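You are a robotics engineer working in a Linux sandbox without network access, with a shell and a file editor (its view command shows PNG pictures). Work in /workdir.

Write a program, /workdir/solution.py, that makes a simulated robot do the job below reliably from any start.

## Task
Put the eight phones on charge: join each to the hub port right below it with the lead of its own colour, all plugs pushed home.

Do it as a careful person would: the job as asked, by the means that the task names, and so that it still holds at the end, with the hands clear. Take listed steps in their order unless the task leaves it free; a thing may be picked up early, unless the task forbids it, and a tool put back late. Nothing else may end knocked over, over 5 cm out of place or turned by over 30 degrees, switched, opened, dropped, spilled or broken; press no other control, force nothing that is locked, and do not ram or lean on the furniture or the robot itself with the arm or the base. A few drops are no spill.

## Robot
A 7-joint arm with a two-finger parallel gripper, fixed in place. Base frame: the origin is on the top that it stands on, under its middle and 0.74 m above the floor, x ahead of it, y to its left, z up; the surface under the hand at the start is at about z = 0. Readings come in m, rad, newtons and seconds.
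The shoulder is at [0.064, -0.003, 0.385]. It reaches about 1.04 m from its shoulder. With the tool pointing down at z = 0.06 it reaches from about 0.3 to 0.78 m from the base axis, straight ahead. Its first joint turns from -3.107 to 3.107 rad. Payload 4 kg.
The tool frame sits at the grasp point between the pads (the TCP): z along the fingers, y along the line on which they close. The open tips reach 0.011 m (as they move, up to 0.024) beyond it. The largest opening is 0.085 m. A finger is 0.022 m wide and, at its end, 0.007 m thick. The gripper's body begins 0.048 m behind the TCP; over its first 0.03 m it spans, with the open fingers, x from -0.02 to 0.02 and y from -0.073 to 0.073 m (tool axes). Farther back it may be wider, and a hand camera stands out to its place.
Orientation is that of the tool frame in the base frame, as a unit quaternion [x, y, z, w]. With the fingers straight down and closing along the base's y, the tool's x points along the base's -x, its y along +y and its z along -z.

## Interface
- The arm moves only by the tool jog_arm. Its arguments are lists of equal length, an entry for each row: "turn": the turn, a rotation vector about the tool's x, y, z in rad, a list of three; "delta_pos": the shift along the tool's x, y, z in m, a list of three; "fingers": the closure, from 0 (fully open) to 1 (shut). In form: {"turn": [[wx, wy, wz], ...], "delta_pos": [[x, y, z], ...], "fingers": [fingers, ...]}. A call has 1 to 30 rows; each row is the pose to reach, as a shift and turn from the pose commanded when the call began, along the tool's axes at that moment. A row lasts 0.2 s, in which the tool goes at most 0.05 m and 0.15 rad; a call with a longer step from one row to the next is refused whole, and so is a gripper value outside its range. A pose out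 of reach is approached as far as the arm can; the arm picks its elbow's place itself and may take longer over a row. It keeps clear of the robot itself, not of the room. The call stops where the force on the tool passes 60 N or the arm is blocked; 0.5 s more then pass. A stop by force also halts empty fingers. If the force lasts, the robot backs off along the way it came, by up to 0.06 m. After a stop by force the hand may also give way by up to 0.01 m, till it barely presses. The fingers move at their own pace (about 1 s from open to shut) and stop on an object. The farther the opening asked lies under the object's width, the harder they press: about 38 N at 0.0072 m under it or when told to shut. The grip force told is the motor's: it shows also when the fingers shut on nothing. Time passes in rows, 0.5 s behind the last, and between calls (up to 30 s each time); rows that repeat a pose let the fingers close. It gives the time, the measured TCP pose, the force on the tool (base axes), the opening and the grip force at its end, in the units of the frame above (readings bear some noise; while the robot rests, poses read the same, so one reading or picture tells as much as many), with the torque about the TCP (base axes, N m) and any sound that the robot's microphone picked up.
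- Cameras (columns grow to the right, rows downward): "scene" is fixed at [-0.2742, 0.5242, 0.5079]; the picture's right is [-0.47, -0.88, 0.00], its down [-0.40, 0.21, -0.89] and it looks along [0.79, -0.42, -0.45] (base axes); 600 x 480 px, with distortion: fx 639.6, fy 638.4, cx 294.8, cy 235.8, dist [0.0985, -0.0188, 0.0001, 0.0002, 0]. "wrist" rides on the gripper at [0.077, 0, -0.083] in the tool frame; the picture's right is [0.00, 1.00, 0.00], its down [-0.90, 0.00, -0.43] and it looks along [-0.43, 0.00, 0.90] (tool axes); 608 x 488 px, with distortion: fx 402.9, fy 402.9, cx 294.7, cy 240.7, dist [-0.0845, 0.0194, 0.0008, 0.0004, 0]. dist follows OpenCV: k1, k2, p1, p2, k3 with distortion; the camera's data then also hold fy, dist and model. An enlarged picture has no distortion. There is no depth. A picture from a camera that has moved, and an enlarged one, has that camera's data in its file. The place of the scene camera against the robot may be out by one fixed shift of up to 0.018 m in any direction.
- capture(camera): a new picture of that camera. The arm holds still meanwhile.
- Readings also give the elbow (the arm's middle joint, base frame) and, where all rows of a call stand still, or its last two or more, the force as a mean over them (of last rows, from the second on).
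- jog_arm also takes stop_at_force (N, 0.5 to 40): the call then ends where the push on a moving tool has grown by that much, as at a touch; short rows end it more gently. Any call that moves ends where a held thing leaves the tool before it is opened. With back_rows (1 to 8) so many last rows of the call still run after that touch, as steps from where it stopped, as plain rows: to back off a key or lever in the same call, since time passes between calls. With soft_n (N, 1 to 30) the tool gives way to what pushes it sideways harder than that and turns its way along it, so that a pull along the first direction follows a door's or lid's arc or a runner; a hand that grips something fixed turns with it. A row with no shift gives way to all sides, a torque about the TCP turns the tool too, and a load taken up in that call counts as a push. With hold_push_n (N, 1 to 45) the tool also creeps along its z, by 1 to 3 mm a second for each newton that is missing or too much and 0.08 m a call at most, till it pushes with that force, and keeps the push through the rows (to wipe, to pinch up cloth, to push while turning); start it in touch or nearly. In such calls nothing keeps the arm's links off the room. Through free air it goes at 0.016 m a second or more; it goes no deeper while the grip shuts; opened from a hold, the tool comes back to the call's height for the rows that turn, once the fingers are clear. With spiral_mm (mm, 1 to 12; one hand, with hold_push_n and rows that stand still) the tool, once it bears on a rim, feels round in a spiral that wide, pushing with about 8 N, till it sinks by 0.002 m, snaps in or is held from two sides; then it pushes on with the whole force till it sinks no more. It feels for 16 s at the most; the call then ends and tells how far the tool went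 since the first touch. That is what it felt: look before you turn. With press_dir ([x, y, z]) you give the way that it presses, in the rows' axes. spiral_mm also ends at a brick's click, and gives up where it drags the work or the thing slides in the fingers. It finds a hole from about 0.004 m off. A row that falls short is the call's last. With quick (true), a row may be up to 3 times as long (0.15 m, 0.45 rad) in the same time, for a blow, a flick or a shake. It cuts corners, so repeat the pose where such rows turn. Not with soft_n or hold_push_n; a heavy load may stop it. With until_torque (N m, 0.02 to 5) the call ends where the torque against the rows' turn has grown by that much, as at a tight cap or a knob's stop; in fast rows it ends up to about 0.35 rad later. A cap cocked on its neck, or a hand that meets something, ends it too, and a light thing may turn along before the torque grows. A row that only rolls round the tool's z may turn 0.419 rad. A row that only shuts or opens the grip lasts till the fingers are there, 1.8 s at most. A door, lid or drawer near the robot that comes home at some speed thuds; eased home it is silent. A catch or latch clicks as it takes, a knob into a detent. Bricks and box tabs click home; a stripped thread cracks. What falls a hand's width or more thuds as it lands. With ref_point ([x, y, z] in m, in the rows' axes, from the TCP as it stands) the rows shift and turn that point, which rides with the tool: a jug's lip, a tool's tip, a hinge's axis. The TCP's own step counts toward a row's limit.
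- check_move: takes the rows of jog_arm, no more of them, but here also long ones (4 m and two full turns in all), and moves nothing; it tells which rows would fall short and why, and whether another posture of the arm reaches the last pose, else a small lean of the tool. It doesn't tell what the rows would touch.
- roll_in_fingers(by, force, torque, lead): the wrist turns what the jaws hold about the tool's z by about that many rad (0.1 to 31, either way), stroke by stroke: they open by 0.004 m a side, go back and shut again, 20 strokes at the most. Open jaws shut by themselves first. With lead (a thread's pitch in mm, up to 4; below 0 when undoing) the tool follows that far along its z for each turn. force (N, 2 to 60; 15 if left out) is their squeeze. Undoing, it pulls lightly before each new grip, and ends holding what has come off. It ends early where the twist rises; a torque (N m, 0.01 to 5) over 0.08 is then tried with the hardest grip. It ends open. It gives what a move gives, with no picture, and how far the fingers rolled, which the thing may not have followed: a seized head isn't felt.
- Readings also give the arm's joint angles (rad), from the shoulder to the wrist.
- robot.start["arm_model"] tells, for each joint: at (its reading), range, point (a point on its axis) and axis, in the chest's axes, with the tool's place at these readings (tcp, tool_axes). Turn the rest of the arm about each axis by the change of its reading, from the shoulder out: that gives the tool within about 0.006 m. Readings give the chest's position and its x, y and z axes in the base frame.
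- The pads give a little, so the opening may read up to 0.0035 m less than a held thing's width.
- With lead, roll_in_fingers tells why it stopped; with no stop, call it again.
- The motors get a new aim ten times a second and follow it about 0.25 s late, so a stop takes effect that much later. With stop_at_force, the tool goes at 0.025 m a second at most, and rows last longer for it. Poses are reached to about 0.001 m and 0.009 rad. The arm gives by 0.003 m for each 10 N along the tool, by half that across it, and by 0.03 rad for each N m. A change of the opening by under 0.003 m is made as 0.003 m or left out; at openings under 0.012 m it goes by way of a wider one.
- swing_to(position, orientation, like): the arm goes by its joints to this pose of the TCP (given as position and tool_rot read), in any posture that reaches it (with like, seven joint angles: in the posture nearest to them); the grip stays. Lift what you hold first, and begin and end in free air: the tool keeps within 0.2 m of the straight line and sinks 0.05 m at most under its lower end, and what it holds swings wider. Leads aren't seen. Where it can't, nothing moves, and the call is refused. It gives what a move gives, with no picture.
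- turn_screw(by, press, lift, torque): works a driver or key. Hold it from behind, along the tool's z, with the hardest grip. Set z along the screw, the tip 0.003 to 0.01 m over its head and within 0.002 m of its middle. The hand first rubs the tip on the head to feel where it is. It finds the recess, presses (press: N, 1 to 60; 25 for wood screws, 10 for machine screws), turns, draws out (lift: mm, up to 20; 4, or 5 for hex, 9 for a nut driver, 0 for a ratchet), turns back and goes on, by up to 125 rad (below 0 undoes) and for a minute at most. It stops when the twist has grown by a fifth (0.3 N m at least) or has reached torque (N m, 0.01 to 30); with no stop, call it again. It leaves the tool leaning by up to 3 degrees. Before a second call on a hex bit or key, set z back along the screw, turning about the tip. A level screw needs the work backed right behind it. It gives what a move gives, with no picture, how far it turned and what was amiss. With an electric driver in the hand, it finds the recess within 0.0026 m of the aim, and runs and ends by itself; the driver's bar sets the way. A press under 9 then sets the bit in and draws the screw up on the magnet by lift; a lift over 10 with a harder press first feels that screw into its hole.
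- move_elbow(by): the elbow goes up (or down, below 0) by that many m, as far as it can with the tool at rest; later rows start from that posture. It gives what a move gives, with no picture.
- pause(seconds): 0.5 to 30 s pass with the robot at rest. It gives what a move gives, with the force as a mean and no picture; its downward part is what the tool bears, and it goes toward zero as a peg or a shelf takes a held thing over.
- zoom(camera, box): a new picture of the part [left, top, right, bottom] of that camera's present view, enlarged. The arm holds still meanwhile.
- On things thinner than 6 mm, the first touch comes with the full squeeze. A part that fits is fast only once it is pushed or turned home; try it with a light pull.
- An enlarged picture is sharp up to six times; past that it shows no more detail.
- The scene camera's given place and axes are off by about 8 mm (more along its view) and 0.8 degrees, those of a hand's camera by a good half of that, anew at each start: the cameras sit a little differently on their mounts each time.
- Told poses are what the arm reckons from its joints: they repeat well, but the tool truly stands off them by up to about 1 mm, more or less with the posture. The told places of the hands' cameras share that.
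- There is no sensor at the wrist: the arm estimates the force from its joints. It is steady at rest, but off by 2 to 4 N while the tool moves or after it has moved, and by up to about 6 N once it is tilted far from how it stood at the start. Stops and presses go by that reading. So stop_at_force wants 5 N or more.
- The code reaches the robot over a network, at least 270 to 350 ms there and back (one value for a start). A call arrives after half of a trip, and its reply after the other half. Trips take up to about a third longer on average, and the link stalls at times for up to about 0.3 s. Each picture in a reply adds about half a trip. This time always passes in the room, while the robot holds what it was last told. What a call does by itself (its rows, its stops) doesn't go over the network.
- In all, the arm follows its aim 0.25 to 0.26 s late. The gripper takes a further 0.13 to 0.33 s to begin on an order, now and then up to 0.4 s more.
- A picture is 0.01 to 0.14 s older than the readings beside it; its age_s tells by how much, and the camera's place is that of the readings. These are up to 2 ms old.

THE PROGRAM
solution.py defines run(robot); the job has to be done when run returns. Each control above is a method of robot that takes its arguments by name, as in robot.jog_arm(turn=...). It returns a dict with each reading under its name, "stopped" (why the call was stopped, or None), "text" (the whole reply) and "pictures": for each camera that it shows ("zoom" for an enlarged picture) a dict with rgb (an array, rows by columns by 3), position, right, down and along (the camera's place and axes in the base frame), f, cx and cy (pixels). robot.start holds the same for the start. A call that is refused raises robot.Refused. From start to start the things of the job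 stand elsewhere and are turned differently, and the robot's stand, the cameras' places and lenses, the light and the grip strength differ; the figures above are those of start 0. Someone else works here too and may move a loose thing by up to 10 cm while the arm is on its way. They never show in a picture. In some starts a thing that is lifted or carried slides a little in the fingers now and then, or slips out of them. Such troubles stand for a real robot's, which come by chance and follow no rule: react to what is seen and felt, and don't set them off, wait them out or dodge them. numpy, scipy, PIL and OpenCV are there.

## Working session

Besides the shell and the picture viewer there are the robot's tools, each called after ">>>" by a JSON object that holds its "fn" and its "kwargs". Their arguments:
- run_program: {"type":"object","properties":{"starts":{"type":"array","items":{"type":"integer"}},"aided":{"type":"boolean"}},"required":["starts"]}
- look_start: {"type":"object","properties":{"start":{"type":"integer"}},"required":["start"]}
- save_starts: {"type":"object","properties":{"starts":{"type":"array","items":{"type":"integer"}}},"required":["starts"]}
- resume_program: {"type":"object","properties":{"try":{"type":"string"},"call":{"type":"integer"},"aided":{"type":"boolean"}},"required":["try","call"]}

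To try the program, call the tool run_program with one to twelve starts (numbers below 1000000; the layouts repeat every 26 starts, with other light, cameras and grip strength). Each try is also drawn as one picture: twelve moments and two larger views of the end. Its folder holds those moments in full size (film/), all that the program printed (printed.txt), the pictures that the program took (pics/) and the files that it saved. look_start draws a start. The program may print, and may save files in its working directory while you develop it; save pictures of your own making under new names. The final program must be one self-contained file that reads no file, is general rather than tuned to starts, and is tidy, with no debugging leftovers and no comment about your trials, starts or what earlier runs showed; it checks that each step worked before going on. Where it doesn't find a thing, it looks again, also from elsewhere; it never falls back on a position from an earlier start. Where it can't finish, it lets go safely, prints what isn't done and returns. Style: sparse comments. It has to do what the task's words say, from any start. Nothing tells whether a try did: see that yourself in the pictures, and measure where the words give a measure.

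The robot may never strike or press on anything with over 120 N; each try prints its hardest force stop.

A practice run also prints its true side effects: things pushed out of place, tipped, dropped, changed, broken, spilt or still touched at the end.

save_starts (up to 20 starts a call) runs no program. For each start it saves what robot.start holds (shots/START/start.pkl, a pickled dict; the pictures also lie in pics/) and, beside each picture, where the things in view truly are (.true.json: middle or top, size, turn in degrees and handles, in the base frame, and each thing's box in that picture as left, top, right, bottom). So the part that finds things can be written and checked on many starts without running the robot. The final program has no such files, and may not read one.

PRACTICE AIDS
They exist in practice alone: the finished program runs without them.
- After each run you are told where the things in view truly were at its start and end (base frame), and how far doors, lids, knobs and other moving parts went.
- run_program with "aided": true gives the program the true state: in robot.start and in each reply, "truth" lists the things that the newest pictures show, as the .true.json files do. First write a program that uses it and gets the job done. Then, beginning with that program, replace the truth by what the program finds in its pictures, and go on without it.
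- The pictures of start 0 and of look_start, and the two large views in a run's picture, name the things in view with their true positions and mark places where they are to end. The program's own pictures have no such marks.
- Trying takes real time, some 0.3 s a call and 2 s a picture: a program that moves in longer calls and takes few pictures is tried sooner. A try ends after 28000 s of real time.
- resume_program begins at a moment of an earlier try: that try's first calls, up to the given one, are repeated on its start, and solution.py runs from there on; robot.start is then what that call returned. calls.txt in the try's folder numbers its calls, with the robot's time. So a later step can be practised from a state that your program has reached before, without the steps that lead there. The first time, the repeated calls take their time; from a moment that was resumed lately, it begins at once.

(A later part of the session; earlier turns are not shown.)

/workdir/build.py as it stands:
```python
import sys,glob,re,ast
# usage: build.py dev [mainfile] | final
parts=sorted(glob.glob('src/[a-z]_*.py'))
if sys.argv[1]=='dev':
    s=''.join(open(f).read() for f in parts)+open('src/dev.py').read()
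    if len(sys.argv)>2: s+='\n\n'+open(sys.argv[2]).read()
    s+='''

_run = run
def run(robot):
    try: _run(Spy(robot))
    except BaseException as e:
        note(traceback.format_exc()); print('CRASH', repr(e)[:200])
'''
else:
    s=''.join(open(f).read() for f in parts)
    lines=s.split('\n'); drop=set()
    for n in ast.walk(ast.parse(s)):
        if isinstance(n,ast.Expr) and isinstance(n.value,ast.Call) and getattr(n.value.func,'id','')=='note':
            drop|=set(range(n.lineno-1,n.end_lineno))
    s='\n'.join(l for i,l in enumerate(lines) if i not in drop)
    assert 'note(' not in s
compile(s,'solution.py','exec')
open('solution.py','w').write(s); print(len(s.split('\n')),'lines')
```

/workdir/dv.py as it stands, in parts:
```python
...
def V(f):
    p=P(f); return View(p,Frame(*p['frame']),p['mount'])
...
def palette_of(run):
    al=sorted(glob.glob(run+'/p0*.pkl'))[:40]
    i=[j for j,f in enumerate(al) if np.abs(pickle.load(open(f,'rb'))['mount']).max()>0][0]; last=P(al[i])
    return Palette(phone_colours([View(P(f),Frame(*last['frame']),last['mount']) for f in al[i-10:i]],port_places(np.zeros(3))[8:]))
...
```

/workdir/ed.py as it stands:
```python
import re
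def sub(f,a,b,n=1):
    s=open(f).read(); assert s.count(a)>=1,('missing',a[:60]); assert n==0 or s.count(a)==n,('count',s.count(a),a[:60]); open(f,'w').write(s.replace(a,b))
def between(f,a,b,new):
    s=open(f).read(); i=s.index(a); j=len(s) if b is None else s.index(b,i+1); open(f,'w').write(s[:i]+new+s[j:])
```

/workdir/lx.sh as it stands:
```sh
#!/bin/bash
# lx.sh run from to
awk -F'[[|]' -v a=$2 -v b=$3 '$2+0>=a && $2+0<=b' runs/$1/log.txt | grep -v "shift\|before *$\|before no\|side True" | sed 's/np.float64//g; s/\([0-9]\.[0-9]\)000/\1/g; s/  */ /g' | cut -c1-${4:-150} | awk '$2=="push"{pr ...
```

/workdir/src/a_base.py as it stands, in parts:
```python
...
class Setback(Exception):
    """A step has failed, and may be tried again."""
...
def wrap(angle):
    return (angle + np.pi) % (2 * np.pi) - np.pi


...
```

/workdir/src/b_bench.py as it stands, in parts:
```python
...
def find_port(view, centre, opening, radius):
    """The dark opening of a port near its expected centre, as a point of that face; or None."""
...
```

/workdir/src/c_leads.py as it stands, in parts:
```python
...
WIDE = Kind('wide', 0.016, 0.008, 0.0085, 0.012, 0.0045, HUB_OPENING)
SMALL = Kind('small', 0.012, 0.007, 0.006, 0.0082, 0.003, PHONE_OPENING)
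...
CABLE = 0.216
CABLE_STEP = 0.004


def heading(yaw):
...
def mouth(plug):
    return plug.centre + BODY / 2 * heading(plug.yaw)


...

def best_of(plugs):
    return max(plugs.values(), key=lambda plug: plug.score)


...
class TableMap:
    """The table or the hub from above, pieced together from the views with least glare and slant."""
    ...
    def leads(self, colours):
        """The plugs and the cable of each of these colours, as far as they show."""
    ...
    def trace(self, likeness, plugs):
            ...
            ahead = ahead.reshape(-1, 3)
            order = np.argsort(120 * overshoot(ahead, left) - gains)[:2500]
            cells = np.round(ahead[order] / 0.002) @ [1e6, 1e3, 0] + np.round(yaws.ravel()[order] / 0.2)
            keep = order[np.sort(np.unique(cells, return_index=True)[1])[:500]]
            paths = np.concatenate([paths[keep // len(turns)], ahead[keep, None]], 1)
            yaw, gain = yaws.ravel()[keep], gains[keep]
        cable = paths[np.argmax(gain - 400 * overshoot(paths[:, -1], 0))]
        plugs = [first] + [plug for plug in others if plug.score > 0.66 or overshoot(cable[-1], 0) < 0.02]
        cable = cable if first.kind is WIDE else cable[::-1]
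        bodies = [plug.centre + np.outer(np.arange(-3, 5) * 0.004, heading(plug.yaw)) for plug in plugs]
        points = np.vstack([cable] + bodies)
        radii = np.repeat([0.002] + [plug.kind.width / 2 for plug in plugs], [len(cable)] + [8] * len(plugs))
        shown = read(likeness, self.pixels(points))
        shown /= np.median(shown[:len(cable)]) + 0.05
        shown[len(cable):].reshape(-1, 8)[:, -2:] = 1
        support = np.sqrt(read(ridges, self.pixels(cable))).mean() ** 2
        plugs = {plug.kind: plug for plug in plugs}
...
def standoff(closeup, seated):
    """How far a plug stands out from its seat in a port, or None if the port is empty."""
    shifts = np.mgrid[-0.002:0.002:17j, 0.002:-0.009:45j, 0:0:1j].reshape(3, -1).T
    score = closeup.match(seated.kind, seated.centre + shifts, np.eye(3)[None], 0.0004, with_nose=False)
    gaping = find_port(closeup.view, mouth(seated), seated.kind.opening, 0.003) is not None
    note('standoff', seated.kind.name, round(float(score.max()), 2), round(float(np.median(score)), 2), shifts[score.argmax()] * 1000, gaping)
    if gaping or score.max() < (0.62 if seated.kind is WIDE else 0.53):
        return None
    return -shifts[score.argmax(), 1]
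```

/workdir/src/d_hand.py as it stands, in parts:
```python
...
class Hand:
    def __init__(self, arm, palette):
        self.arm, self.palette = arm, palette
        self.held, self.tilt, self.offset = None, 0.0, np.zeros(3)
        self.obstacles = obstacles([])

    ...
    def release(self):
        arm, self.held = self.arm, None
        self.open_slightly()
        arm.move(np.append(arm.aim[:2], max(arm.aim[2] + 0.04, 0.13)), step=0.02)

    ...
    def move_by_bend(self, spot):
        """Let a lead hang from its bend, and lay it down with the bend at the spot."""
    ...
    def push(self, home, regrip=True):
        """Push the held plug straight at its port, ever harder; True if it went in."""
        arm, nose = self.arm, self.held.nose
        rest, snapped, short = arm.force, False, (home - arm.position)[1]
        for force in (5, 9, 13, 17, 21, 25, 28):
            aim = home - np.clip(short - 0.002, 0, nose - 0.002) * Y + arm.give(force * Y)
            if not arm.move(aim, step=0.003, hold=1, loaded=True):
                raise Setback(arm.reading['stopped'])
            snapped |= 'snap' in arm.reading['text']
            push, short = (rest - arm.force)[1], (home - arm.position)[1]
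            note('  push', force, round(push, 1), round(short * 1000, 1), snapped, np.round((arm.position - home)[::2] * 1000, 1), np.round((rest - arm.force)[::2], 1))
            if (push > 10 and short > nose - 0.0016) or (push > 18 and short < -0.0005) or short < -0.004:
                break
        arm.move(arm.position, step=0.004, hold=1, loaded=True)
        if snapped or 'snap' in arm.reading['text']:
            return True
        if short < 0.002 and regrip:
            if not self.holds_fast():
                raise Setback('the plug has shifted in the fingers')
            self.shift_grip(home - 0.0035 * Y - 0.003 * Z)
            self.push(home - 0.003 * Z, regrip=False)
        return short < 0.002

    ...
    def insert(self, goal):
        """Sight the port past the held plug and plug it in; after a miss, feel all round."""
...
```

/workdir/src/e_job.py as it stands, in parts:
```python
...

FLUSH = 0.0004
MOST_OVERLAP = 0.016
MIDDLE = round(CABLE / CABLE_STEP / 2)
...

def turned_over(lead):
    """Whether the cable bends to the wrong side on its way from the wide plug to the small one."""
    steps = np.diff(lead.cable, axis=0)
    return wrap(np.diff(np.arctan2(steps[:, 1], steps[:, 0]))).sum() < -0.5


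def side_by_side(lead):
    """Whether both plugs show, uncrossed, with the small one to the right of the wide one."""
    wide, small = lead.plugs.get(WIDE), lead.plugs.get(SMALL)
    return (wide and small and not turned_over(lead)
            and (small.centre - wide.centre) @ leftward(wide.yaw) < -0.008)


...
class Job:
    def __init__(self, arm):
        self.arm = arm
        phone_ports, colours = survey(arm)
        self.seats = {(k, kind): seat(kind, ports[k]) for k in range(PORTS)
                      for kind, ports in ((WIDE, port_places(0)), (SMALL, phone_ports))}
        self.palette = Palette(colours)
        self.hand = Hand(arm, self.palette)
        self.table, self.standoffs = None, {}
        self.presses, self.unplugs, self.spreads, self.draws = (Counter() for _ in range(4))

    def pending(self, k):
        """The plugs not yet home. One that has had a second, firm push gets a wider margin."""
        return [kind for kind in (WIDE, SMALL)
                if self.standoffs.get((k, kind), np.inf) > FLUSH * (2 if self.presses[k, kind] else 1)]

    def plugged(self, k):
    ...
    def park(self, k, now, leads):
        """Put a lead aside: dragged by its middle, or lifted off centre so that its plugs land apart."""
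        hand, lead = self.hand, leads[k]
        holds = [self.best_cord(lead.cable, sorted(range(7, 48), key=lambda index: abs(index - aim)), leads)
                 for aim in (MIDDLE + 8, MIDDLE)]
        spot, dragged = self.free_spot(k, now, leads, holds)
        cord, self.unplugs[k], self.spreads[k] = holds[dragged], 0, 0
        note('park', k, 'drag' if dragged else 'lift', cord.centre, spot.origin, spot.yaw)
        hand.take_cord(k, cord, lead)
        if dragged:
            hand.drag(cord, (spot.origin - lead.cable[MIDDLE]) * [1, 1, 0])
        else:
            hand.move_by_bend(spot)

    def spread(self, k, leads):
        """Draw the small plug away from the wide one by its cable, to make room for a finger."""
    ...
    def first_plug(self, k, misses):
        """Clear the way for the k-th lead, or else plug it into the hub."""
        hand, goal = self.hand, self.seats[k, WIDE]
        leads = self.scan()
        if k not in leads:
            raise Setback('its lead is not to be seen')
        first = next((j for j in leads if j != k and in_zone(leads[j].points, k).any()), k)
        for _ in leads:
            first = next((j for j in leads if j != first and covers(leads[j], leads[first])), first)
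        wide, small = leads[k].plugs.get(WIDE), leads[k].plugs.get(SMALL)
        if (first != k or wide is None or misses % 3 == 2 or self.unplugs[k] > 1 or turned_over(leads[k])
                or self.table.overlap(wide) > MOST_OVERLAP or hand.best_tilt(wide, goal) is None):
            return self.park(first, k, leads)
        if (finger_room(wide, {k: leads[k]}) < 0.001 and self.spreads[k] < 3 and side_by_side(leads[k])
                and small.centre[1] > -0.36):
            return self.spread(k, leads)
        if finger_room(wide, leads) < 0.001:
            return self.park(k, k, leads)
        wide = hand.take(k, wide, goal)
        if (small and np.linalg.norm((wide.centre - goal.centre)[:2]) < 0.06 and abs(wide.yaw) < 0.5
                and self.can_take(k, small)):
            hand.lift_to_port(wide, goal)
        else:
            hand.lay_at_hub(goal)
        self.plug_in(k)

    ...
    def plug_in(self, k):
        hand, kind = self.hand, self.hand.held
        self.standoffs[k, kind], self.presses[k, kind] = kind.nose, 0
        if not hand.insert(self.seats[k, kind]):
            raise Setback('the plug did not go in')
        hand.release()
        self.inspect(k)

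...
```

View /workdir/v/m.jpg

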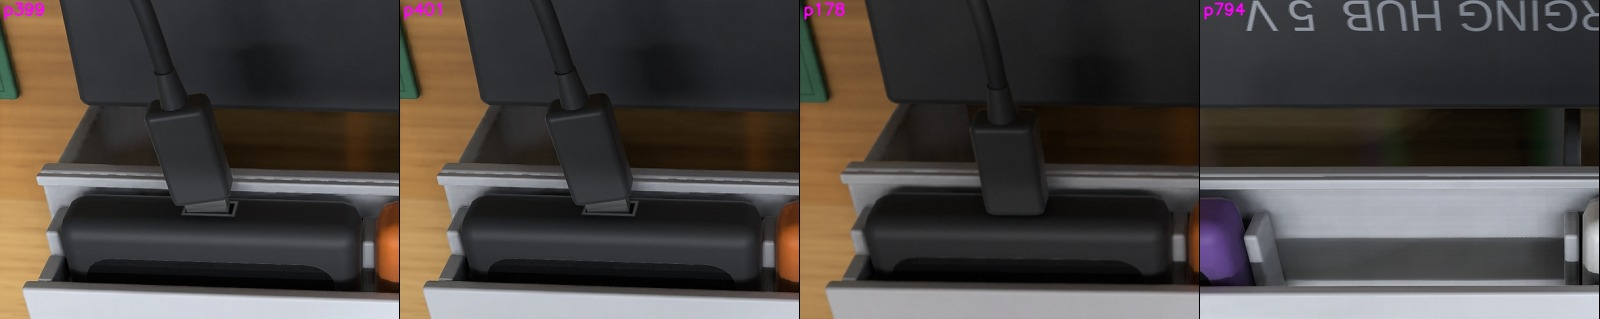

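```bash
cd /workdir && ./lx.sh 037_start311 1320 1358 150; grep -h -A14 "sight" runs/044_start3{17,18,22,23,24,29,30,31,33,34,37}/log.txt | grep -c "EV pull"; grep -c "EV pull" runs/044_start*/log.txt | tr '\n' ' '
```

```text
15.3/3.3 
[1321|391] ! jog_arm None ['heard: snap']
14.2/-1.4 19.1/-1.6 
[1327|392] standoff wide 0.9700 0.4100 [-0.25 2. 0. ] False
[1327|392] inspect 7 [-2.0, -1000.0]
[1332|395] side False
[1332|395] side 0.9257
[1334|396] close 7 small [ 0.0568 -0.0404 0.0043] yaw -7 pitch 4 score 0.96 
[1334|396] turn -0.1
[1337|396] grip small 0.0122 tilt 0.65 strain 0.009 [-1.499 -0.503 -0.5 ] [-0.8372 -0.3966 -0.0581] [ 0.1 1.6 -0.4 0.3 -0.2 1. -1.8]
[1340|397] sight [ 0. 0. -0.] 0.6706
5.3/4.3 10.2/3.8 13.9/3.7 14.4/0.7 17.6/-1.6 17.8/-4.1 
[1350|397] EV pull 0.2964
[1355|398] standoff wide 0.9500 0.4100 [-0.5 2. 0. ] False
[1356|399] standoff small 0.5400 0.3 [1.5 0.25 0. ] False
[1356|399] inspect 7 [-2.0, -0.2]
[1357|400] standoff wide 0.9600 0.4100 [-0.5 2. 0. ] False
[1358|401] standoff small 0.5200 0.3 [1.5 0.25 0. ] False
[1358|401] inspect 7 [-2.0, -1000.0]
1
runs/044_start317/log.txt:0 runs/044_start318/log.txt:0 runs/044_start320/log.txt:11 runs/044_start322/log.txt:0 runs/044_start323/log.txt:0 runs/044_start324/log.txt:0 runs/044_start329/log.txt:0 runs/044_start330/log.txt:1 runs/044_start331/log.txt:0 runs/044_start333/log.txt:0 runs/044_start334/log.txt:0 runs/044_start337/log.txt:0 
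```

```bash
cd /workdir && python3 - <<'E'
import cv2,numpy as np
ims=[]
for n in (23,90,96,114,120,138,156,162):
    im=cv2.imread('runs/044_start320/map%03d.jpg'%n); c=im[180:500,330:560] if n>23 else im[0:320,180:410]
    c=cv2.resize(c,None,fx=1.7,fy=1.7); cv2.putText(c,str(n),(5,20),0,.7,(255,0,0),2); ims.append(c)
cv2.imwrite('v/m.jpg',np.vstack([np.hstack(ims[:4]),np.hstack(ims[4:])]))
E
```

```text
(no output)
```

View /workdir/v/m.jpg

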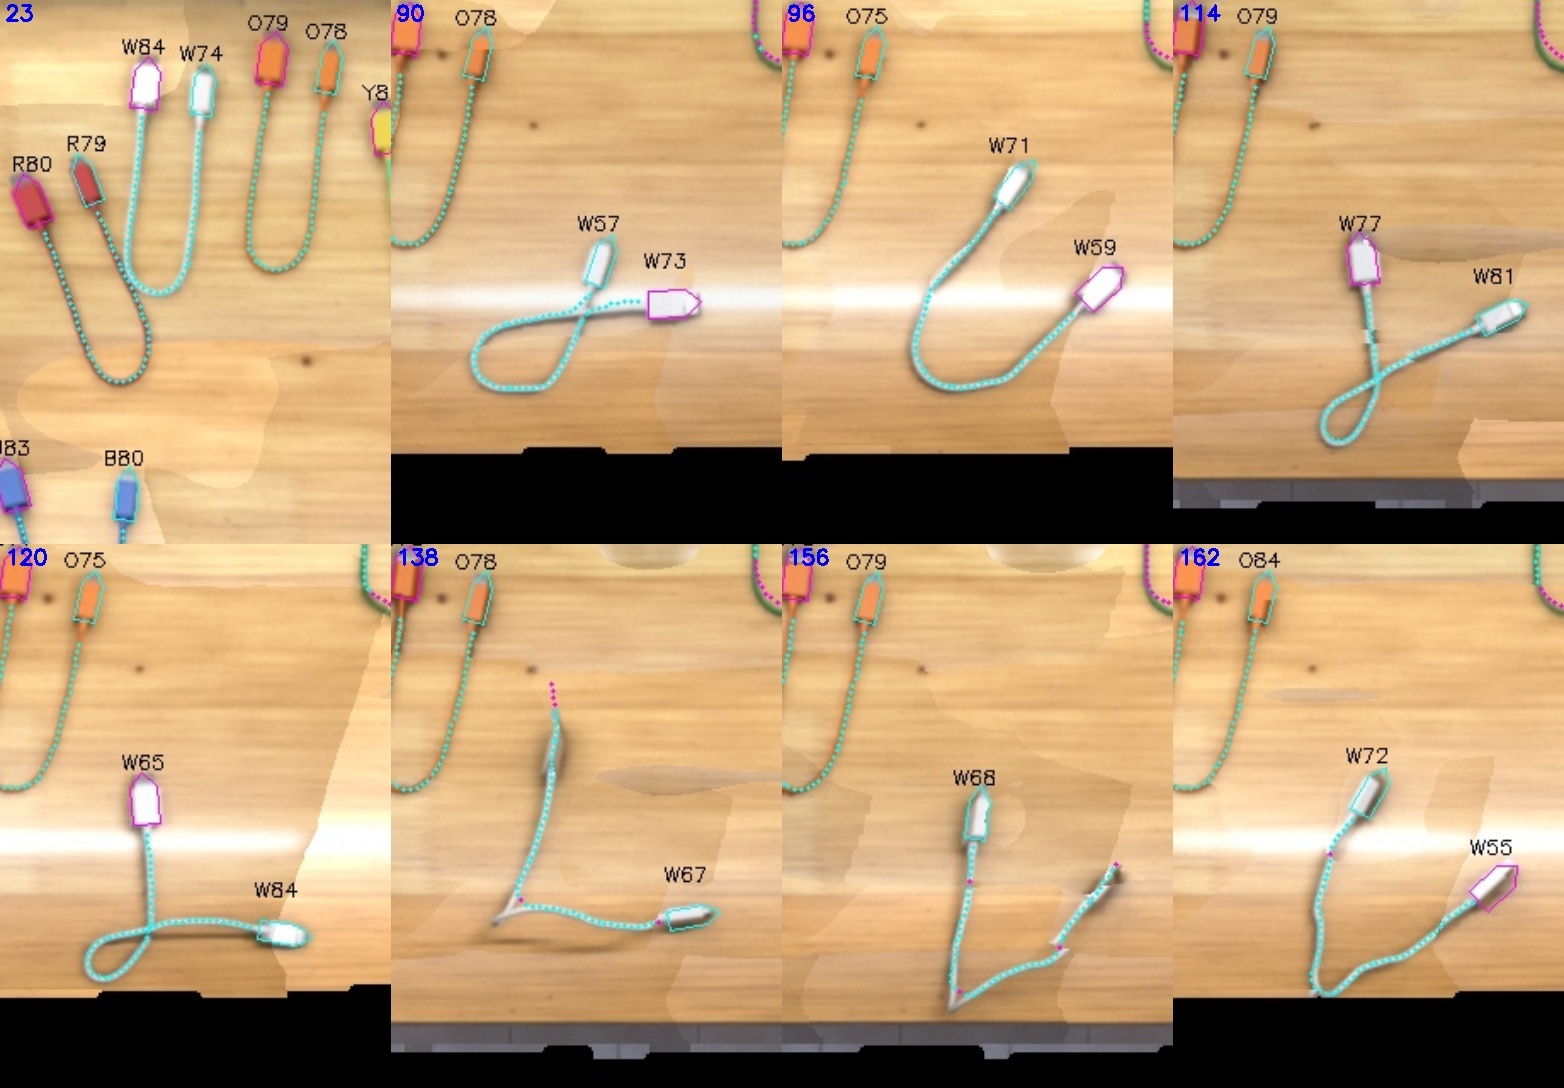

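```bash
cd /workdir && python3 - <<'E'
from ed import *
c='src/c_leads.py'; e='src/e_job.py'; d='src/d_hand.py'
sub(c,'''def best_of(plugs):''','''def curl(cable):
    """How far a cable turns to the left along its length."""
    steps = np.diff(cable, axis=0)
    return wrap(np.diff(np.arctan2(steps[:, 1], steps[:, 0]))).sum()


def untwisted(cable):
    """Either way round a closed loop fits the picture: take the way that leads curl."""
    gaps = np.linalg.norm(cable[:, None] - cable, axis=2) + np.tri(len(cable), k=10)
    start, end = np.unravel_index(gaps.argmin(), gaps.shape)
    loop = cable[start:end + 1]
    if gaps.min() < 0.005 and curl(loop) < 0:
        return np.vstack([cable[:start], loop[::-1], cable[end + 1:]])
    return cable


def best_of(plugs):''')
sub(c,"cable = cable if first.kind is WIDE else cable[::-1]","cable = untwisted(cable if first.kind is WIDE else cable[::-1])")
sub(c,'''    gaping = find_port(closeup.view, mouth(seated), seated.kind.opening, 0.003) is not None
''','''    gaping = find_port(closeup.view, mouth(seated), seated.kind.opening, 0.003) is not None
''')
sub(c,'''    if gaping or score.max() < (0.62 if seated.kind is WIDE else 0.53):
        return None
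    return -shifts[score.argmax(), 1]''','''    if score.max() < (0.9 if gaping else 0.62 if seated.kind is WIDE else 0.48):
        return None
    distance = -shifts[score.argmax(), 1]
    return distance if score.max() > 0.57 else max(distance, NEARLY_FLUSH)''')
sub(c,'''CABLE_STEP = 0.004
''','''CABLE_STEP = 0.004
FLUSH, NEARLY_FLUSH = 0.0004, 0.0011
''')
sub(e,'''FLUSH = 0.0004
''','')
between(e,'def turned_over','def side_by_side','''def turned_over(lead):
    return curl(lead.cable) < -0.5


''')
sub(e,'''        self.table, self.standoffs = None, {}
        self.presses, self.unplugs, self.spreads, self.draws = (Counter() for _ in range(4))

    def pending(self, k):
        """The plugs not yet home. One that has had a second, firm push gets a wider margin."""
        return [kind for kind in (WIDE, SMALL)
                if self.standoffs.get((k, kind), np.inf) > FLUSH * (2 if self.presses[k, kind] else 1)]
''','''        self.table, self.standoffs, self.snapped = None, {}, {}
        self.presses, self.unplugs, self.lifts, self.spreads, self.draws = (Counter() for _ in range(5))

    def pending(self, k):
        """The plugs not yet home. One that has snapped in or had a second push gets a wider margin."""
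        return [kind for kind in (WIDE, SMALL) if self.standoffs.get((k, kind), np.inf)
                > (NEARLY_FLUSH if self.snapped.get((k, kind)) or self.presses[k, kind] else FLUSH)]
''')
sub(e,'''        else:
            hand.move_by_bend(spot)
''','''        else:
            self.lifts[k] += 1
            hand.move_by_bend(spot)
''')
sub(e,'''        if (first != k or wide is None or misses % 3 == 2 or self.unplugs[k] > 1 or turned_over(leads[k])
''','''        if (first != k or wide is None or misses % 3 == 2 or self.unplugs[k] > 1
                or (turned_over(leads[k]) and self.lifts[k] < 2)
''')
sub(e,'''        self.standoffs[k, kind], self.presses[k, kind] = kind.nose, 0
        if not hand.insert(self.seats[k, kind]):
            raise Setback('the plug did not go in')
        hand.release()
''','''        self.standoffs[k, kind], self.presses[k, kind], self.snapped[k, kind] = kind.nose, 0, False
        if not hand.insert(self.seats[k, kind]):
            raise Setback('the plug did not go in')
        self.snapped[k, kind] = hand.snapped
        hand.release()
''')
sub(d,'''        self.held, self.tilt, self.offset = None, 0.0, np.zeros(3)
''','''        self.held, self.tilt, self.offset, self.snapped = None, 0.0, np.zeros(3), False
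''')
sub(d,'''        if snapped or 'snap' in arm.reading['text']:
            return True
''','''        self.snapped = snapped or 'snap' in arm.reading['text']
        if self.snapped:
            return True
''')
E
cat > t43.py <<'E'
from dv import *
run='runs/044_start320'; pal=palette_of(run)
for n,c in ((90,5),(96,5),(114,17),(120,5)):
    tm=TableMap([V(run+'/p%03d.pkl'%i) for i in range(n-c+1,n+1)],pal); ld=tm.leads([3])[3]
    print(n,'curl %.1f'%curl(ld.cable),turned_over(ld),bool(side_by_side(ld)),len(ld.cable))
E
python3 build.py dev && python3 t43.py; ./lx.sh 044_start320 3905 3916 220
```

```text
1706 lines
90 curl -2.5 True False 55
96 curl -3.0 True False 55
114 curl 1.9 False True 55
120 curl 1.2 False True 55
[3905|1245] standoff wide 0.9800 0.4200 [-0.5 -0.75 0. ] False
[3905|1245] inspect 5 [0.7, -1000.0]
[3910|1248] side 0.9082
[3912|1249] close 5 small [ 0.0692 -0.1045 0.0056] yaw -39 pitch 11 score 0.75 
[3912|1249] turn 0.0
[3915|1249] ! jog_arm stopped in row 1: the force on the tool passed its limit at 60 N (the readings are from after the stop); the commanded pose is now the measured one []
[3915|1249] grip small 0.0 tilt 0.15 strain -0.096 [-2.6 0.0037 1.3 ] [ 0.4536 -0.6062 2.198 ] [ 0.3 1.2 -0. 1.1 0.1 0.9 -2.6]
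[3915|1249] SETBACK 5 the plug is not square in the fingers 
```

```bash
cd /workdir && sed -i 's/if gaps.min() < 0.005 and curl(loop) < 0:/if gaps.min() < 0.01 and curl(loop) < 0:/' src/c_leads.py && python3 build.py dev && python3 t43.py
```

```text
1706 lines
90 curl 3.8 False False 55
96 curl -3.0 True False 55
114 curl 1.9 False True 55
120 curl 1.2 False True 55
```

>>> {"fn": "run_program", "kwargs": {"starts": [338,339,340,341,342,343,344,345,346,347,348,349]}}

```text
start 338: the program ran to its end; ended at 1220 s after 735 calls; force stops 0; side effects: none; picture: runs/045_start338/film.png
truly, at the start (base frame, m): red charging lead middle [0.296, 0.216, 0.002]; wide red plug middle [0.287, 0.287, 0.004], turned -6.0 degrees; small red plug middle [0.321, 0.282, 0.004], turned -6.0 degrees; yellow charging lead middle [0.517, 0.221, 0.002]; wide yellow plug middle [0.5, 0.291, 0.004], turned 0.0 degrees; small yellow plug middle [0.534, 0.29, 0.004], turned 0.0 degrees; blue charging lead middle [0.253, 0.135, 0.002]; wide blue plug middle [0.225, 0.202, 0.004], turned 9.0 degrees; small blue plug middle [0.259, 0.206, 0.004], turned 9.0 degrees; white charging lead middle [0.376, 0.222, 0.002]; wide white plug middle [0.359, 0.292, 0.004], turned 0.0 degrees; small white plug middle [0.393, 0.291, 0.004], turned 0.0 degrees; green charging lead middle [0.621, 0.154, 0.003]; wide green plug middle [0.639, 0.225, 0.004], turned -28.0 degrees; small green plug middle [0.668, 0.207, 0.004], turned -28.0 degrees; purple charging lead middle [0.675, 0.236, 0.002]
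truly, at the end (base frame, m): red charging lead middle [0.27, 0.321, 0.047]; wide red plug middle [0.247, 0.342, 0.032], turned 0.0 degrees; small red plug middle [0.247, 0.395, 0.079], turned 0.0 degrees; yellow charging lead middle [0.336, 0.316, 0.045]; wide yellow plug middle [0.313, 0.342, 0.032], turned 0.0 degrees; small yellow plug middle [0.313, 0.395, 0.079], turned 0.0 degrees; blue charging lead middle [0.402, 0.321, 0.048]; wide blue plug middle [0.379, 0.342, 0.032], turned 0.0 degrees; small blue plug middle [0.379, 0.395, 0.079], turned 0.0 degrees; white charging lead middle [0.47, 0.319, 0.046]; wide white plug middle [0.445, 0.342, 0.032], turned 0.0 degrees; small white plug middle [0.445, 0.395, 0.079], turned 0.0 degrees; green charging lead middle [0.535, 0.325, 0.045]; wide green plug middle [0.511, 0.342, 0.032], turned 0.0 degrees; small green plug middle [0.511, 0.395, 0.079], turned 0.0 degrees; purple charging lead middle [0.6, 0.325, 0.044]
Setback at port 8: stopped in row 5: the held thing left the tool; the commanded pose is now the measured one
All phones are on charge.

start 339: the program ran to its end; ended at 1121 s after 711 calls; force stops 0; side effects: none; picture: runs/045_start339/film.png
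truly, at the start (base frame, m): red charging lead middle [0.295, 0.225, 0.002]; wide red plug middle [0.281, 0.296, 0.004], turned -3.0 degrees; small red plug middle [0.315, 0.293, 0.004], turned -3.0 degrees; yellow charging lead middle [0.521, 0.225, 0.002]; wide yellow plug middle [0.495, 0.293, 0.004], turned 8.0 degrees; small yellow plug middle [0.529, 0.296, 0.004], turned 8.0 degrees; blue charging lead middle [0.22, 0.145, 0.002]; wide blue plug middle [0.224, 0.217, 0.004], turned -17.0 degrees; small blue plug middle [0.256, 0.206, 0.004], turned -17.0 degrees; white charging lead middle [0.382, 0.171, 0.002]; wide white plug middle [0.347, 0.234, 0.004], turned 15.0 degrees; small white plug middle [0.381, 0.242, 0.004], turned 15.0 degrees; green charging lead middle [0.653, 0.209, 0.002]; wide green plug middle [0.636, 0.28, 0.004], turned 0.0 degrees; small green plug middle [0.67, 0.279, 0.004], turned 0.0 degrees; purple charging lead middle [0.708, 0.195, 0.002]
truly, at the end (base frame, m): red charging lead middle [0.258, 0.32, 0.068]; wide red plug middle [0.247, 0.342, 0.032], turned 0.0 degrees; small red plug middle [0.247, 0.395, 0.079], turned 0.0 degrees; yellow charging lead middle [0.336, 0.322, 0.044]; wide yellow plug middle [0.313, 0.342, 0.032], turned 0.0 degrees; small yellow plug middle [0.313, 0.395, 0.079], turned 0.0 degrees; blue charging lead middle [0.4, 0.312, 0.049]; wide blue plug middle [0.379, 0.342, 0.032], turned 0.0 degrees; small blue plug middle [0.379, 0.395, 0.079], turned 0.0 degrees; white charging lead middle [0.469, 0.325, 0.046]; wide white plug middle [0.445, 0.342, 0.032], turned 0.0 degrees; small white plug middle [0.445, 0.395, 0.079], turned 0.0 degrees; green charging lead middle [0.534, 0.325,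 0.044]; wide green plug middle [0.511, 0.342, 0.032], turned 0.0 degrees; small green plug middle [0.51, 0.395, 0.079], turned 0.0 degrees; purple charging lead middle [0.6, 0.327, 0.046]
All phones are on charge.

start 340: the program ran to its end; ended at 1192 s after 744 calls; force stops 0; side effects: none; picture: runs/045_start340/film.png
truly, at the start (base frame, m): red charging lead middle [0.31, 0.221, 0.002]; wide red plug middle [0.286, 0.289, 0.004], turned 6.0 degrees; small red plug middle [0.32, 0.291, 0.004], turned 6.0 degrees; yellow charging lead middle [0.515, 0.171, 0.002]; wide yellow plug middle [0.499, 0.242, 0.004], turned -1.0 degrees; small yellow plug middle [0.533, 0.24, 0.004], turned -1.0 degrees; blue charging lead middle [0.249, 0.223, 0.002]; wide blue plug middle [0.211, 0.284, 0.004], turned 18.0 degrees; small blue plug middle [0.244, 0.294, 0.004], turned 18.0 degrees; white charging lead middle [0.373, 0.207, 0.002]; wide white plug middle [0.353, 0.276, 0.004], turned 3.0 degrees; small white plug middle [0.387, 0.277, 0.004], turned 2.0 degrees; green charging lead middle [0.631, 0.154, 0.002]; wide green plug middle [0.625, 0.226, 0.004], turned -9.0 degrees; small green plug middle [0.658, 0.219, 0.004], turned -9.0 degrees; purple charging lead middle [0.691, 0.232, 0.002]
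truly, at the end (base frame, m): red charging lead middle [0.269, 0.321, 0.044]; wide red plug middle [0.247, 0.342, 0.032], turned 0.0 degrees; small red plug middle [0.246, 0.395, 0.078], turned -3.0 degrees; yellow charging lead middle [0.336, 0.322, 0.045]; wide yellow plug middle [0.313, 0.342, 0.032], turned 0.0 degrees; small yellow plug middle [0.314, 0.395, 0.079], turned 0.0 degrees; blue charging lead middle [0.401, 0.321, 0.048]; wide blue plug middle [0.379, 0.342, 0.032], turned 0.0 degrees; small blue plug middle [0.379, 0.395, 0.079], turned 0.0 degrees; white charging lead middle [0.469, 0.324, 0.045]; wide white plug middle [0.445, 0.342, 0.032], turned 0.0 degrees; small white plug middle [0.445, 0.395, 0.079], turned 0.0 degrees; green charging lead middle [0.533, 0.32, 0.046]; wide green plug middle [0.511, 0.342, 0.032], turned 0.0 degrees; small green plug middle [0.511, 0.395, 0.079], turned 0.0 degrees; purple charging lead middle [0.599, 0.326, 0.045]
All phones are on charge.

start 341: the program ran to its end; ended at 1156 s after 710 calls; force stops 0; side effects: none; picture: runs/045_start341/film.png
truly, at the start (base frame, m): red charging lead middle [0.303, 0.127, 0.002]; wide red plug middle [0.287, 0.198, 0.004], turned -1.0 degrees; small red plug middle [0.321, 0.196, 0.004], turned -1.0 degrees; yellow charging lead middle [0.495, 0.114, 0.002]; wide yellow plug middle [0.496, 0.186, 0.004], turned -15.0 degrees; small yellow plug middle [0.529, 0.177, 0.004], turned -14.0 degrees; blue charging lead middle [0.199, 0.179, 0.002]; wide blue plug middle [0.209, 0.252, 0.004], turned -27.0 degrees; small blue plug middle [0.238, 0.236, 0.004], turned -27.0 degrees; white charging lead middle [0.373, 0.154, 0.002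]; wide white plug middle [0.354, 0.224, 0.004], turned 1.0 degrees; small white plug middle [0.388, 0.224, 0.004], turned 1.0 degrees; green charging lead middle [0.641, 0.141, 0.002]; wide green plug middle [0.637, 0.214, 0.004], turned -11.0 degrees; small green plug middle [0.67, 0.206, 0.004], turned -11.0 degrees; purple charging lead middle [0.75, 0.185, 0.002]
truly, at the end (base frame, m): red charging lead middle [0.269, 0.267, 0.049]; wide red plug middle [0.247, 0.292, 0.032], turned 0.0 degrees; small red plug middle [0.247, 0.345, 0.079], turned 0.0 degrees; yellow charging lead middle [0.335, 0.268, 0.044]; wide yellow plug middle [0.313, 0.292, 0.032], turned 0.0 degrees; small yellow plug middle [0.313, 0.345, 0.079], turned 0.0 degrees; blue charging lead middle [0.41, 0.283, 0.052]; wide blue plug middle [0.379, 0.292, 0.032], turned 0.0 degrees; small blue plug middle [0.379, 0.345, 0.079], turned 0.0 degrees; white charging lead middle [0.469, 0.277, 0.046]; wide white plug middle [0.445, 0.292, 0.032], turned 0.0 degrees; small white plug middle [0.445, 0.345, 0.079], turned 0.0 degrees; green charging lead middle [0.536, 0.268, 0.046]; wide green plug middle [0.511, 0.292, 0.032], turned 0.0 degrees; small green plug middle [0.511, 0.345, 0.079], turned 0.0 degrees; purple charging lead middle [0.598, 0.267, 0.043]
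Setback at port 6: stopped in row 10: the held thing left the tool; the commanded pose is now the measured one
All phones are on charge.

start 342: the program ran to its end; ended at 1152 s after 712 calls; force stops 0; side effects: none; picture: runs/045_start342/film.png
truly, at the start (base frame, m): red charging lead middle [0.315, 0.155, 0.002]; wide red plug middle [0.288, 0.221, 0.004], turned 12.0 degrees; small red plug middle [0.308, 0.225, 0.004], turned 17.0 degrees; yellow charging lead middle [0.5, 0.225, 0.002]; wide yellow plug middle [0.494, 0.297, 0.004], turned -9.0 degrees; small yellow plug middle [0.528, 0.291, 0.004], turned -9.0 degrees; blue charging lead middle [0.225, 0.21, 0.002]; wide blue plug middle [0.215, 0.281, 0.004], turned -5.0 degrees; small blue plug middle [0.249, 0.277, 0.004], turned -5.0 degrees; white charging lead middle [0.351, 0.22, 0.002]; wide white plug middle [0.333, 0.29, 0.004], turned 1.0 degrees; small white plug middle [0.367, 0.289, 0.004], turned 1.0 degrees; green charging lead middle [0.651, 0.223, 0.002]; wide green plug middle [0.638, 0.294, 0.004], turned -3.0 degrees; small green plug middle [0.672, 0.291, 0.004], turned -3.0 degrees; purple charging lead middle [0.719, 0.123, 0.002]
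truly, at the end (base frame, m): red charging lead middle [0.27, 0.321, 0.048]; wide red plug middle [0.247, 0.342, 0.032], turned 0.0 degrees; small red plug middle [0.248, 0.395, 0.079], turned 0.0 degrees; yellow charging lead middle [0.337, 0.323, 0.044]; wide yellow plug middle [0.313, 0.342, 0.032], turned 0.0 degrees; small yellow plug middle [0.314, 0.395, 0.079], turned 0.0 degrees; blue charging lead middle [0.402, 0.321, 0.048]; wide blue plug middle [0.379, 0.342, 0.033], turned 0.0 degrees; small blue plug middle [0.38, 0.395, 0.079], turned 0.0 degrees; white charging lead middle [0.468, 0.322, 0.044]; wide white plug middle [0.445, 0.342, 0.032], turned 0.0 degrees; small white plug middle [0.446, 0.395, 0.079], turned 0.0 degrees; green charging lead middle [0.534, 0.323, 0.044]; wide green plug middle [0.511, 0.342, 0.032], turned 0.0 degrees; small green plug middle [0.511, 0.395, 0.079], turned 0.0 degrees; purple charging lead middle [0.6, 0.325, 0.046]
All phones are on charge.

start 343: the program ran to its end; ended at 1186 s after 715 calls; force stops 0; side effects: none; picture: runs/045_start343/film.png
truly, at the start (base frame, m): red charging lead middle [0.372, 0.11, 0.002]; wide red plug middle [0.327, 0.166, 0.004], turned 25.0 degrees; small red plug middle [0.359, 0.18, 0.004], turned 25.0 degrees; yellow charging lead middle [0.544, 0.141, 0.002]; wide yellow plug middle [0.543, 0.214, 0.004], turned -13.0 degrees; small yellow plug middle [0.576, 0.205, 0.004], turned -13.0 degrees; blue charging lead middle [0.307, 0.178, 0.002]; wide blue plug middle [0.316, 0.233, 0.004], turned 5.0 degrees; small blue plug middle [0.35, 0.235, 0.004], turned 5.0 degrees; white charging lead middle [0.428, 0.141, 0.002]; wide white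 plug middle [0.409, 0.211, 0.004], turned 1.0 degrees; small white plug middle [0.443, 0.21, 0.004], turned 1.0 degrees; green charging lead middle [0.715, 0.101, 0.002]; wide green plug middle [0.696, 0.166, 0.004], turned 2.0 degrees; small green plug middle [0.721, 0.176, 0.004], turned 0.0 degrees; purple charging lead middle [0.746, 0.169, 0.002]
truly, at the end (base frame, m): red charging lead middle [0.32, 0.27, 0.046]; wide red plug middle [0.297, 0.292, 0.032], turned 0.0 degrees; small red plug middle [0.298, 0.345, 0.079], turned 0.0 degrees; yellow charging lead middle [0.386, 0.274, 0.044]; wide yellow plug middle [0.363, 0.292, 0.032], turned 0.0 degrees; small yellow plug middle [0.363, 0.345, 0.079], turned 0.0 degrees; blue charging lead middle [0.403, 0.267, 0.053]; wide blue plug middle [0.429, 0.292, 0.032], turned 0.0 degrees; small blue plug middle [0.43, 0.345, 0.079], turned 0.0 degrees; white charging lead middle [0.518, 0.274, 0.045]; wide white plug middle [0.495, 0.292, 0.032], turned 0.0 degrees; small white plug middle [0.495, 0.345, 0.079], turned 0.0 degrees; green charging lead middle [0.585, 0.267, 0.046]; wide green plug middle [0.561, 0.292, 0.032], turned 0.0 degrees; small green plug middle [0.561, 0.345, 0.079], turned 0.0 degrees; purple charging lead middle [0.652, 0.279, 0.049]
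All phones are on charge.

start 344: the program ran to its end; ended at 1221 s after 729 calls; force stops 0; side effects: none; picture: runs/045_start344/film.png
truly, at the start (base frame, m): red charging lead middle [0.366, 0.109, 0.002]; wide red plug middle [0.34, 0.177, 0.004], turned 7.0 degrees; small red plug middle [0.374, 0.18, 0.004], turned 7.0 degrees; yellow charging lead middle [0.56, 0.192, 0.002]; wide yellow plug middle [0.54, 0.261, 0.004], turned 3.0 degrees; small yellow plug middle [0.574, 0.262, 0.004], turned 3.0 degrees; blue charging lead middle [0.284, 0.113, 0.002]; wide blue plug middle [0.271, 0.184, 0.004], turned -3.0 degrees; small blue plug middle [0.305, 0.181, 0.004], turned -3.0 degrees; white charging lead middle [0.41, 0.192, 0.002]; wide white plug middle [0.406, 0.264, 0.004], turned -10.0 degrees; small white plug middle [0.439, 0.257, 0.004], turned -10.0 degrees; green charging lead middle [0.679, 0.102, 0.002]; wide green plug middle [0.678, 0.174, 0.004], turned -13.0 degrees; small green plug middle [0.711, 0.165, 0.004], turned -13.0 degrees; purple charging lead middle [0.803, 0.137, 0.002]
truly, at the end (base frame, m): red charging lead middle [0.32, 0.271, 0.047]; wide red plug middle [0.297, 0.292, 0.032], turned 0.0 degrees; small red plug middle [0.297, 0.345, 0.079], turned 0.0 degrees; yellow charging lead middle [0.386, 0.274, 0.043]; wide yellow plug middle [0.363, 0.292, 0.032], turned 0.0 degrees; small yellow plug middle [0.363, 0.345, 0.079], turned 0.0 degrees; blue charging lead middle [0.451, 0.269, 0.046]; wide blue plug middle [0.429, 0.292, 0.032], turned 0.0 degrees; small blue plug middle [0.429, 0.345, 0.079], turned 0.0 degrees; white charging lead middle [0.518, 0.273, 0.045]; wide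 white plug middle [0.495, 0.292, 0.032], turned 0.0 degrees; small white plug middle [0.495, 0.345, 0.079], turned 0.0 degrees; green charging lead middle [0.584, 0.27, 0.046]; wide green plug middle [0.561, 0.292, 0.032], turned 0.0 degrees; small green plug middle [0.561, 0.345, 0.079], turned 0.0 degrees; purple charging lead middle [0.644, 0.258, 0.056]
All phones are on charge.

start 345: the program ran to its end; ended at 1247 s after 783 calls; force stops 0; side effects: none; picture: runs/045_start345/film.png
truly, at the start (base frame, m): red charging lead middle [0.323, 0.146, 0.002]; wide red plug middle [0.348, 0.215, 0.004], turned -31.0 degrees; small red plug middle [0.374, 0.194, 0.004], turned -32.0 degrees; yellow charging lead middle [0.566, 0.2, 0.002]; wide yellow plug middle [0.546, 0.27, 0.004], turned 3.0 degrees; small yellow plug middle [0.58, 0.27, 0.004], turned 3.0 degrees; blue charging lead middle [0.292, 0.146, 0.004]; wide blue plug middle [0.262, 0.209, 0.004], turned 9.0 degrees; small blue plug middle [0.293, 0.219, 0.004], turned 11.0 degrees; white charging lead middle [0.518, 0.143, 0.002]; wide white plug middle [0.495, 0.212, 0.004], turned 5.0 degrees; small white plug middle [0.529, 0.214, 0.004], turned 5.0 degrees; green charging lead middle [0.693, 0.14, 0.003]; wide green plug middle [0.677, 0.21, 0.005], turned 0.0 degrees; small green plug middle [0.711, 0.208, 0.004], turned -1.0 degrees; purple charging lead middle [0.778, 0.237, 0.002]
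truly, at the end (base frame, m): red charging lead middle [0.321, 0.324, 0.044]; wide red plug middle [0.297, 0.342, 0.032], turned 0.0 degrees; small red plug middle [0.298, 0.395, 0.079], turned 0.0 degrees; yellow charging lead middle [0.387, 0.327, 0.047]; wide yellow plug middle [0.363, 0.342, 0.032], turned 0.0 degrees; small yellow plug middle [0.363, 0.395, 0.079], turned 0.0 degrees; blue charging lead middle [0.45, 0.318, 0.044]; wide blue plug middle [0.429, 0.342, 0.032], turned 0.0 degrees; small blue plug middle [0.429, 0.395, 0.079], turned 0.0 degrees; white charging lead middle [0.518, 0.324, 0.045]; wide white plug middle [0.495, 0.342, 0.032], turned 0.0 degrees; small white plug middle [0.495, 0.395, 0.079], turned 0.0 degrees; green charging lead middle [0.583, 0.322, 0.051]; wide green plug middle [0.561, 0.342, 0.032], turned 0.0 degrees; small green plug middle [0.561, 0.395, 0.079], turned 0.0 degrees; purple charging lead middle [0.65, 0.322, 0.043]
All phones are on charge.

start 346: the program ran to its end; ended at 1370 s after 853 calls; force stops 0; side effects: none; picture: runs/045_start346/film.png
truly, at the start (base frame, m): red charging lead middle [0.327, 0.121, 0.002]; wide red plug middle [0.286, 0.18, 0.004], turned 22.0 degrees; small red plug middle [0.318, 0.192, 0.004], turned 20.0 degrees; yellow charging lead middle [0.518, 0.154, 0.002]; wide yellow plug middle [0.493, 0.223, 0.004], turned 7.0 degrees; small yellow plug middle [0.527, 0.225, 0.004], turned 7.0 degrees; blue charging lead middle [0.217, 0.133, 0.002]; wide blue plug middle [0.211, 0.205, 0.004], turned -9.0 degrees; small blue plug middle [0.245, 0.199, 0.004], turned -9.0 degrees; white charging lead middle [0.362, 0.177, 0.002]; wide white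 plug middle [0.352, 0.249, 0.004], turned -6.0 degrees; small white plug middle [0.386, 0.244, 0.004], turned -6.0 degrees; green charging lead middle [0.649, 0.129, 0.003]; wide green plug middle [0.632, 0.199, 0.004], turned 1.0 degrees; small green plug middle [0.666, 0.198, 0.004], turned 0.0 degrees; purple charging lead middle [0.743, 0.195, 0.002]
truly, at the end (base frame, m): red charging lead middle [0.27, 0.27, 0.047]; wide red plug middle [0.247, 0.292, 0.032], turned 0.0 degrees; small red plug middle [0.248, 0.345, 0.079], turned 0.0 degrees; yellow charging lead middle [0.336, 0.273, 0.045]; wide yellow plug middle [0.313, 0.292, 0.032], turned 0.0 degrees; small yellow plug middle [0.313, 0.345, 0.079], turned 0.0 degrees; blue charging lead middle [0.402, 0.271, 0.048]; wide blue plug middle [0.379, 0.292, 0.033], turned 0.0 degrees; small blue plug middle [0.38, 0.345, 0.079], turned 0.0 degrees; white charging lead middle [0.468, 0.273, 0.045]; wide white plug middle [0.445, 0.292, 0.032], turned 0.0 degrees; small white plug middle [0.445, 0.345, 0.079], turned 0.0 degrees; green charging lead middle [0.535, 0.266, 0.047]; wide green plug middle [0.511, 0.292, 0.032], turned 0.0 degrees; small green plug middle [0.511, 0.345, 0.079], turned 0.0 degrees; purple charging lead middle [0.6, 0.274, 0.043]
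Setback at port 1: stopped in row 6: the held thing left the tool; the commanded pose is now the measured one
Setback at port 4: the plug does not show clearly
Setback at port 7: stopped in row 7: the held thing left the tool; the commanded pose is now the measured one
All phones are on charge.

start 347: the program ran to its end; ended at 1087 s after 692 calls; force stops 0; side effects: none; picture: runs/045_start347/film.png
truly, at the start (base frame, m): red charging lead middle [0.369, 0.203, 0.002]; wide red plug middle [0.34, 0.269, 0.004], turned 10.0 degrees; small red plug middle [0.373, 0.274, 0.004], turned 10.0 degrees; yellow charging lead middle [0.574, 0.191, 0.002]; wide yellow plug middle [0.545, 0.258, 0.004], turned 10.0 degrees; small yellow plug middle [0.579, 0.262, 0.004], turned 10.0 degrees; blue charging lead middle [0.273, 0.239, 0.002]; wide blue plug middle [0.261, 0.311, 0.004], turned -4.0 degrees; small blue plug middle [0.295, 0.307, 0.004], turned -4.0 degrees; white charging lead middle [0.436, 0.237, 0.002]; wide white plug middle [0.409, 0.305, 0.004], turned 8.0 degrees; small white plug middle [0.443, 0.308, 0.004], turned 8.0 degrees; green charging lead middle [0.692, 0.167, 0.002]; wide green plug middle [0.699, 0.239, 0.004], turned -19.0 degrees; small green plug middle [0.731, 0.227, 0.004], turned -19.0 degrees; purple charging lead middle [0.759, 0.225, 0.002]
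truly, at the end (base frame, m): red charging lead middle [0.32, 0.321, 0.047]; wide red plug middle [0.297, 0.342, 0.032], turned 0.0 degrees; small red plug middle [0.297, 0.395, 0.079], turned 0.0 degrees; yellow charging lead middle [0.391, 0.332, 0.055]; wide yellow plug middle [0.363, 0.342, 0.032], turned 0.0 degrees; small yellow plug middle [0.363, 0.395, 0.079], turned 0.0 degrees; blue charging lead middle [0.452, 0.32, 0.047]; wide blue plug middle [0.429, 0.342, 0.032], turned 0.0 degrees; small blue plug middle [0.429, 0.395, 0.079], turned 0.0 degrees; white charging lead middle [0.518, 0.322, 0.045]; wide white plug middle [0.495, 0.342, 0.032], turned 0.0 degrees; small white plug middle [0.495, 0.395, 0.079], turned 0.0 degrees; green charging lead middle [0.583, 0.321, 0.045]; wide green plug middle [0.561, 0.342, 0.032], turned 0.0 degrees; small green plug middle [0.561, 0.395, 0.079], turned 0.0 degrees; purple charging lead middle [0.65, 0.324, 0.044]
All phones are on charge.

start 348: the program ran to its end; ended at 1171 s after 739 calls; force stops 0; side effects: none; picture: runs/045_start348/film.png
truly, at the start (base frame, m): red charging lead middle [0.287, -0.142, 0.002]; wide red plug middle [0.323, -0.079, 0.004], turned -43.0 degrees; small red plug middle [0.347, -0.103, 0.004], turned -43.0 degrees; yellow charging lead middle [0.5, -0.226, 0.002]; wide yellow plug middle [0.536, -0.163, 0.004], turned -43.0 degrees; small yellow plug middle [0.56, -0.187, 0.004], turned -43.0 degrees; blue charging lead middle [0.314, -0.051, 0.002]; wide blue plug middle [0.368, -0.007, 0.004], turned -59.0 degrees; small blue plug middle [0.385, -0.037, 0.004], turned -60.0 degrees; white charging lead middle [0.363, -0.134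, 0.002]; wide white plug middle [0.414, -0.082, 0.004], turned -58.0 degrees; small white plug middle [0.431, -0.111, 0.004], turned -58.0 degrees; green charging lead middle [0.491, -0.367, 0.002]; wide green plug middle [0.523, -0.302, 0.004], turned -40.0 degrees; small green plug middle [0.548, -0.325, 0.004], turned -40.0 degrees; purple charging lead middle [0.599, -0.408, 0.002]
truly, at the end (base frame, m): red charging lead middle [0.386, 0.003, 0.045]; wide red plug middle [0.381, 0.032, 0.032], turned -45.0 degrees; small red plug middle [0.419, 0.069, 0.079], turned -45.0 degrees; yellow charging lead middle [0.433, -0.042, 0.043]; wide yellow plug middle [0.428, -0.015, 0.032], turned -45.0 degrees; small yellow plug middle [0.466, 0.023, 0.079], turned -45.0 degrees; blue charging lead middle [0.462, -0.096, 0.05]; wide blue plug middle [0.474, -0.062, 0.031], turned -45.0 degrees; small blue plug middle [0.512, -0.024, 0.079], turned -45.0 degrees; white charging lead middle [0.525, -0.137, 0.045]; wide white plug middle [0.521, -0.108, 0.032], turned -45.0 degrees; small white plug middle [0.559, -0.07, 0.079], turned -45.0 degrees; green charging lead middle [0.572, -0.182, 0.044]; wide green plug middle [0.568, -0.155, 0.032], turned -45.0 degrees; small green plug middle [0.605, -0.117, 0.079], turned -45.0 degrees; purple charging lead middle [0.616, -0.234, 0.047]
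Setback at port 4: stopped in row 8: the held thing left the tool; the commanded pose is now the measured one
All phones are on charge.

start 349: the program ran to its end; ended at 1151 s after 721 calls; force stops 0; side effects: none; picture: runs/045_start349/film.png
truly, at the start (base frame, m): red charging lead middle [0.341, 0.151, 0.002]; wide red plug middle [0.339, 0.223, 0.004], turned -11.0 degrees; small red plug middle [0.372, 0.215, 0.004], turned -11.0 degrees; yellow charging lead middle [0.574, 0.169, 0.002]; wide yellow plug middle [0.546, 0.236, 0.004], turned 9.0 degrees; small yellow plug middle [0.58, 0.24, 0.004], turned 9.0 degrees; blue charging lead middle [0.278, 0.168, 0.002]; wide blue plug middle [0.26, 0.238, 0.004], turned 2.0 degrees; small blue plug middle [0.294, 0.238, 0.004], turned 2.0 degrees; white charging lead middle [0.412, 0.213, 0.002]; wide white plug middle [0.39, 0.282, 0.004], turned 4.0 degrees; small white plug middle [0.424, 0.284, 0.004], turned 4.0 degrees; green charging lead middle [0.682, 0.144, 0.002]; wide green plug middle [0.686, 0.216, 0.004], turned -16.0 degrees; small green plug middle [0.718, 0.206, 0.004], turned -16.0 degrees; purple charging lead middle [0.746, 0.226, 0.002]
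truly, at the end (base frame, m): red charging lead middle [0.319, 0.32, 0.048]; wide red plug middle [0.297, 0.342, 0.032], turned 0.0 degrees; small red plug middle [0.297, 0.395, 0.079], turned 0.0 degrees; yellow charging lead middle [0.386, 0.323, 0.045]; wide yellow plug middle [0.363, 0.342, 0.032], turned 0.0 degrees; small yellow plug middle [0.363, 0.395, 0.079], turned 0.0 degrees; blue charging lead middle [0.453, 0.323, 0.045]; wide blue plug middle [0.429, 0.342, 0.032], turned 0.0 degrees; small blue plug middle [0.429, 0.395, 0.079], turned 0.0 degrees; white charging lead middle [0.518, 0.324, 0.044]; wide white plug middle [0.495, 0.342, 0.032], turned 0.0 degrees; small white plug middle [0.495, 0.395, 0.079], turned 0.0 degrees; green charging lead middle [0.584, 0.324, 0.045]; wide green plug middle [0.561, 0.342, 0.032], turned 0.0 degrees; small green plug middle [0.561, 0.395, 0.079], turned 0.0 degrees; purple charging lead middle [0.652, 0.331, 0.051]
All phones are on charge.
```

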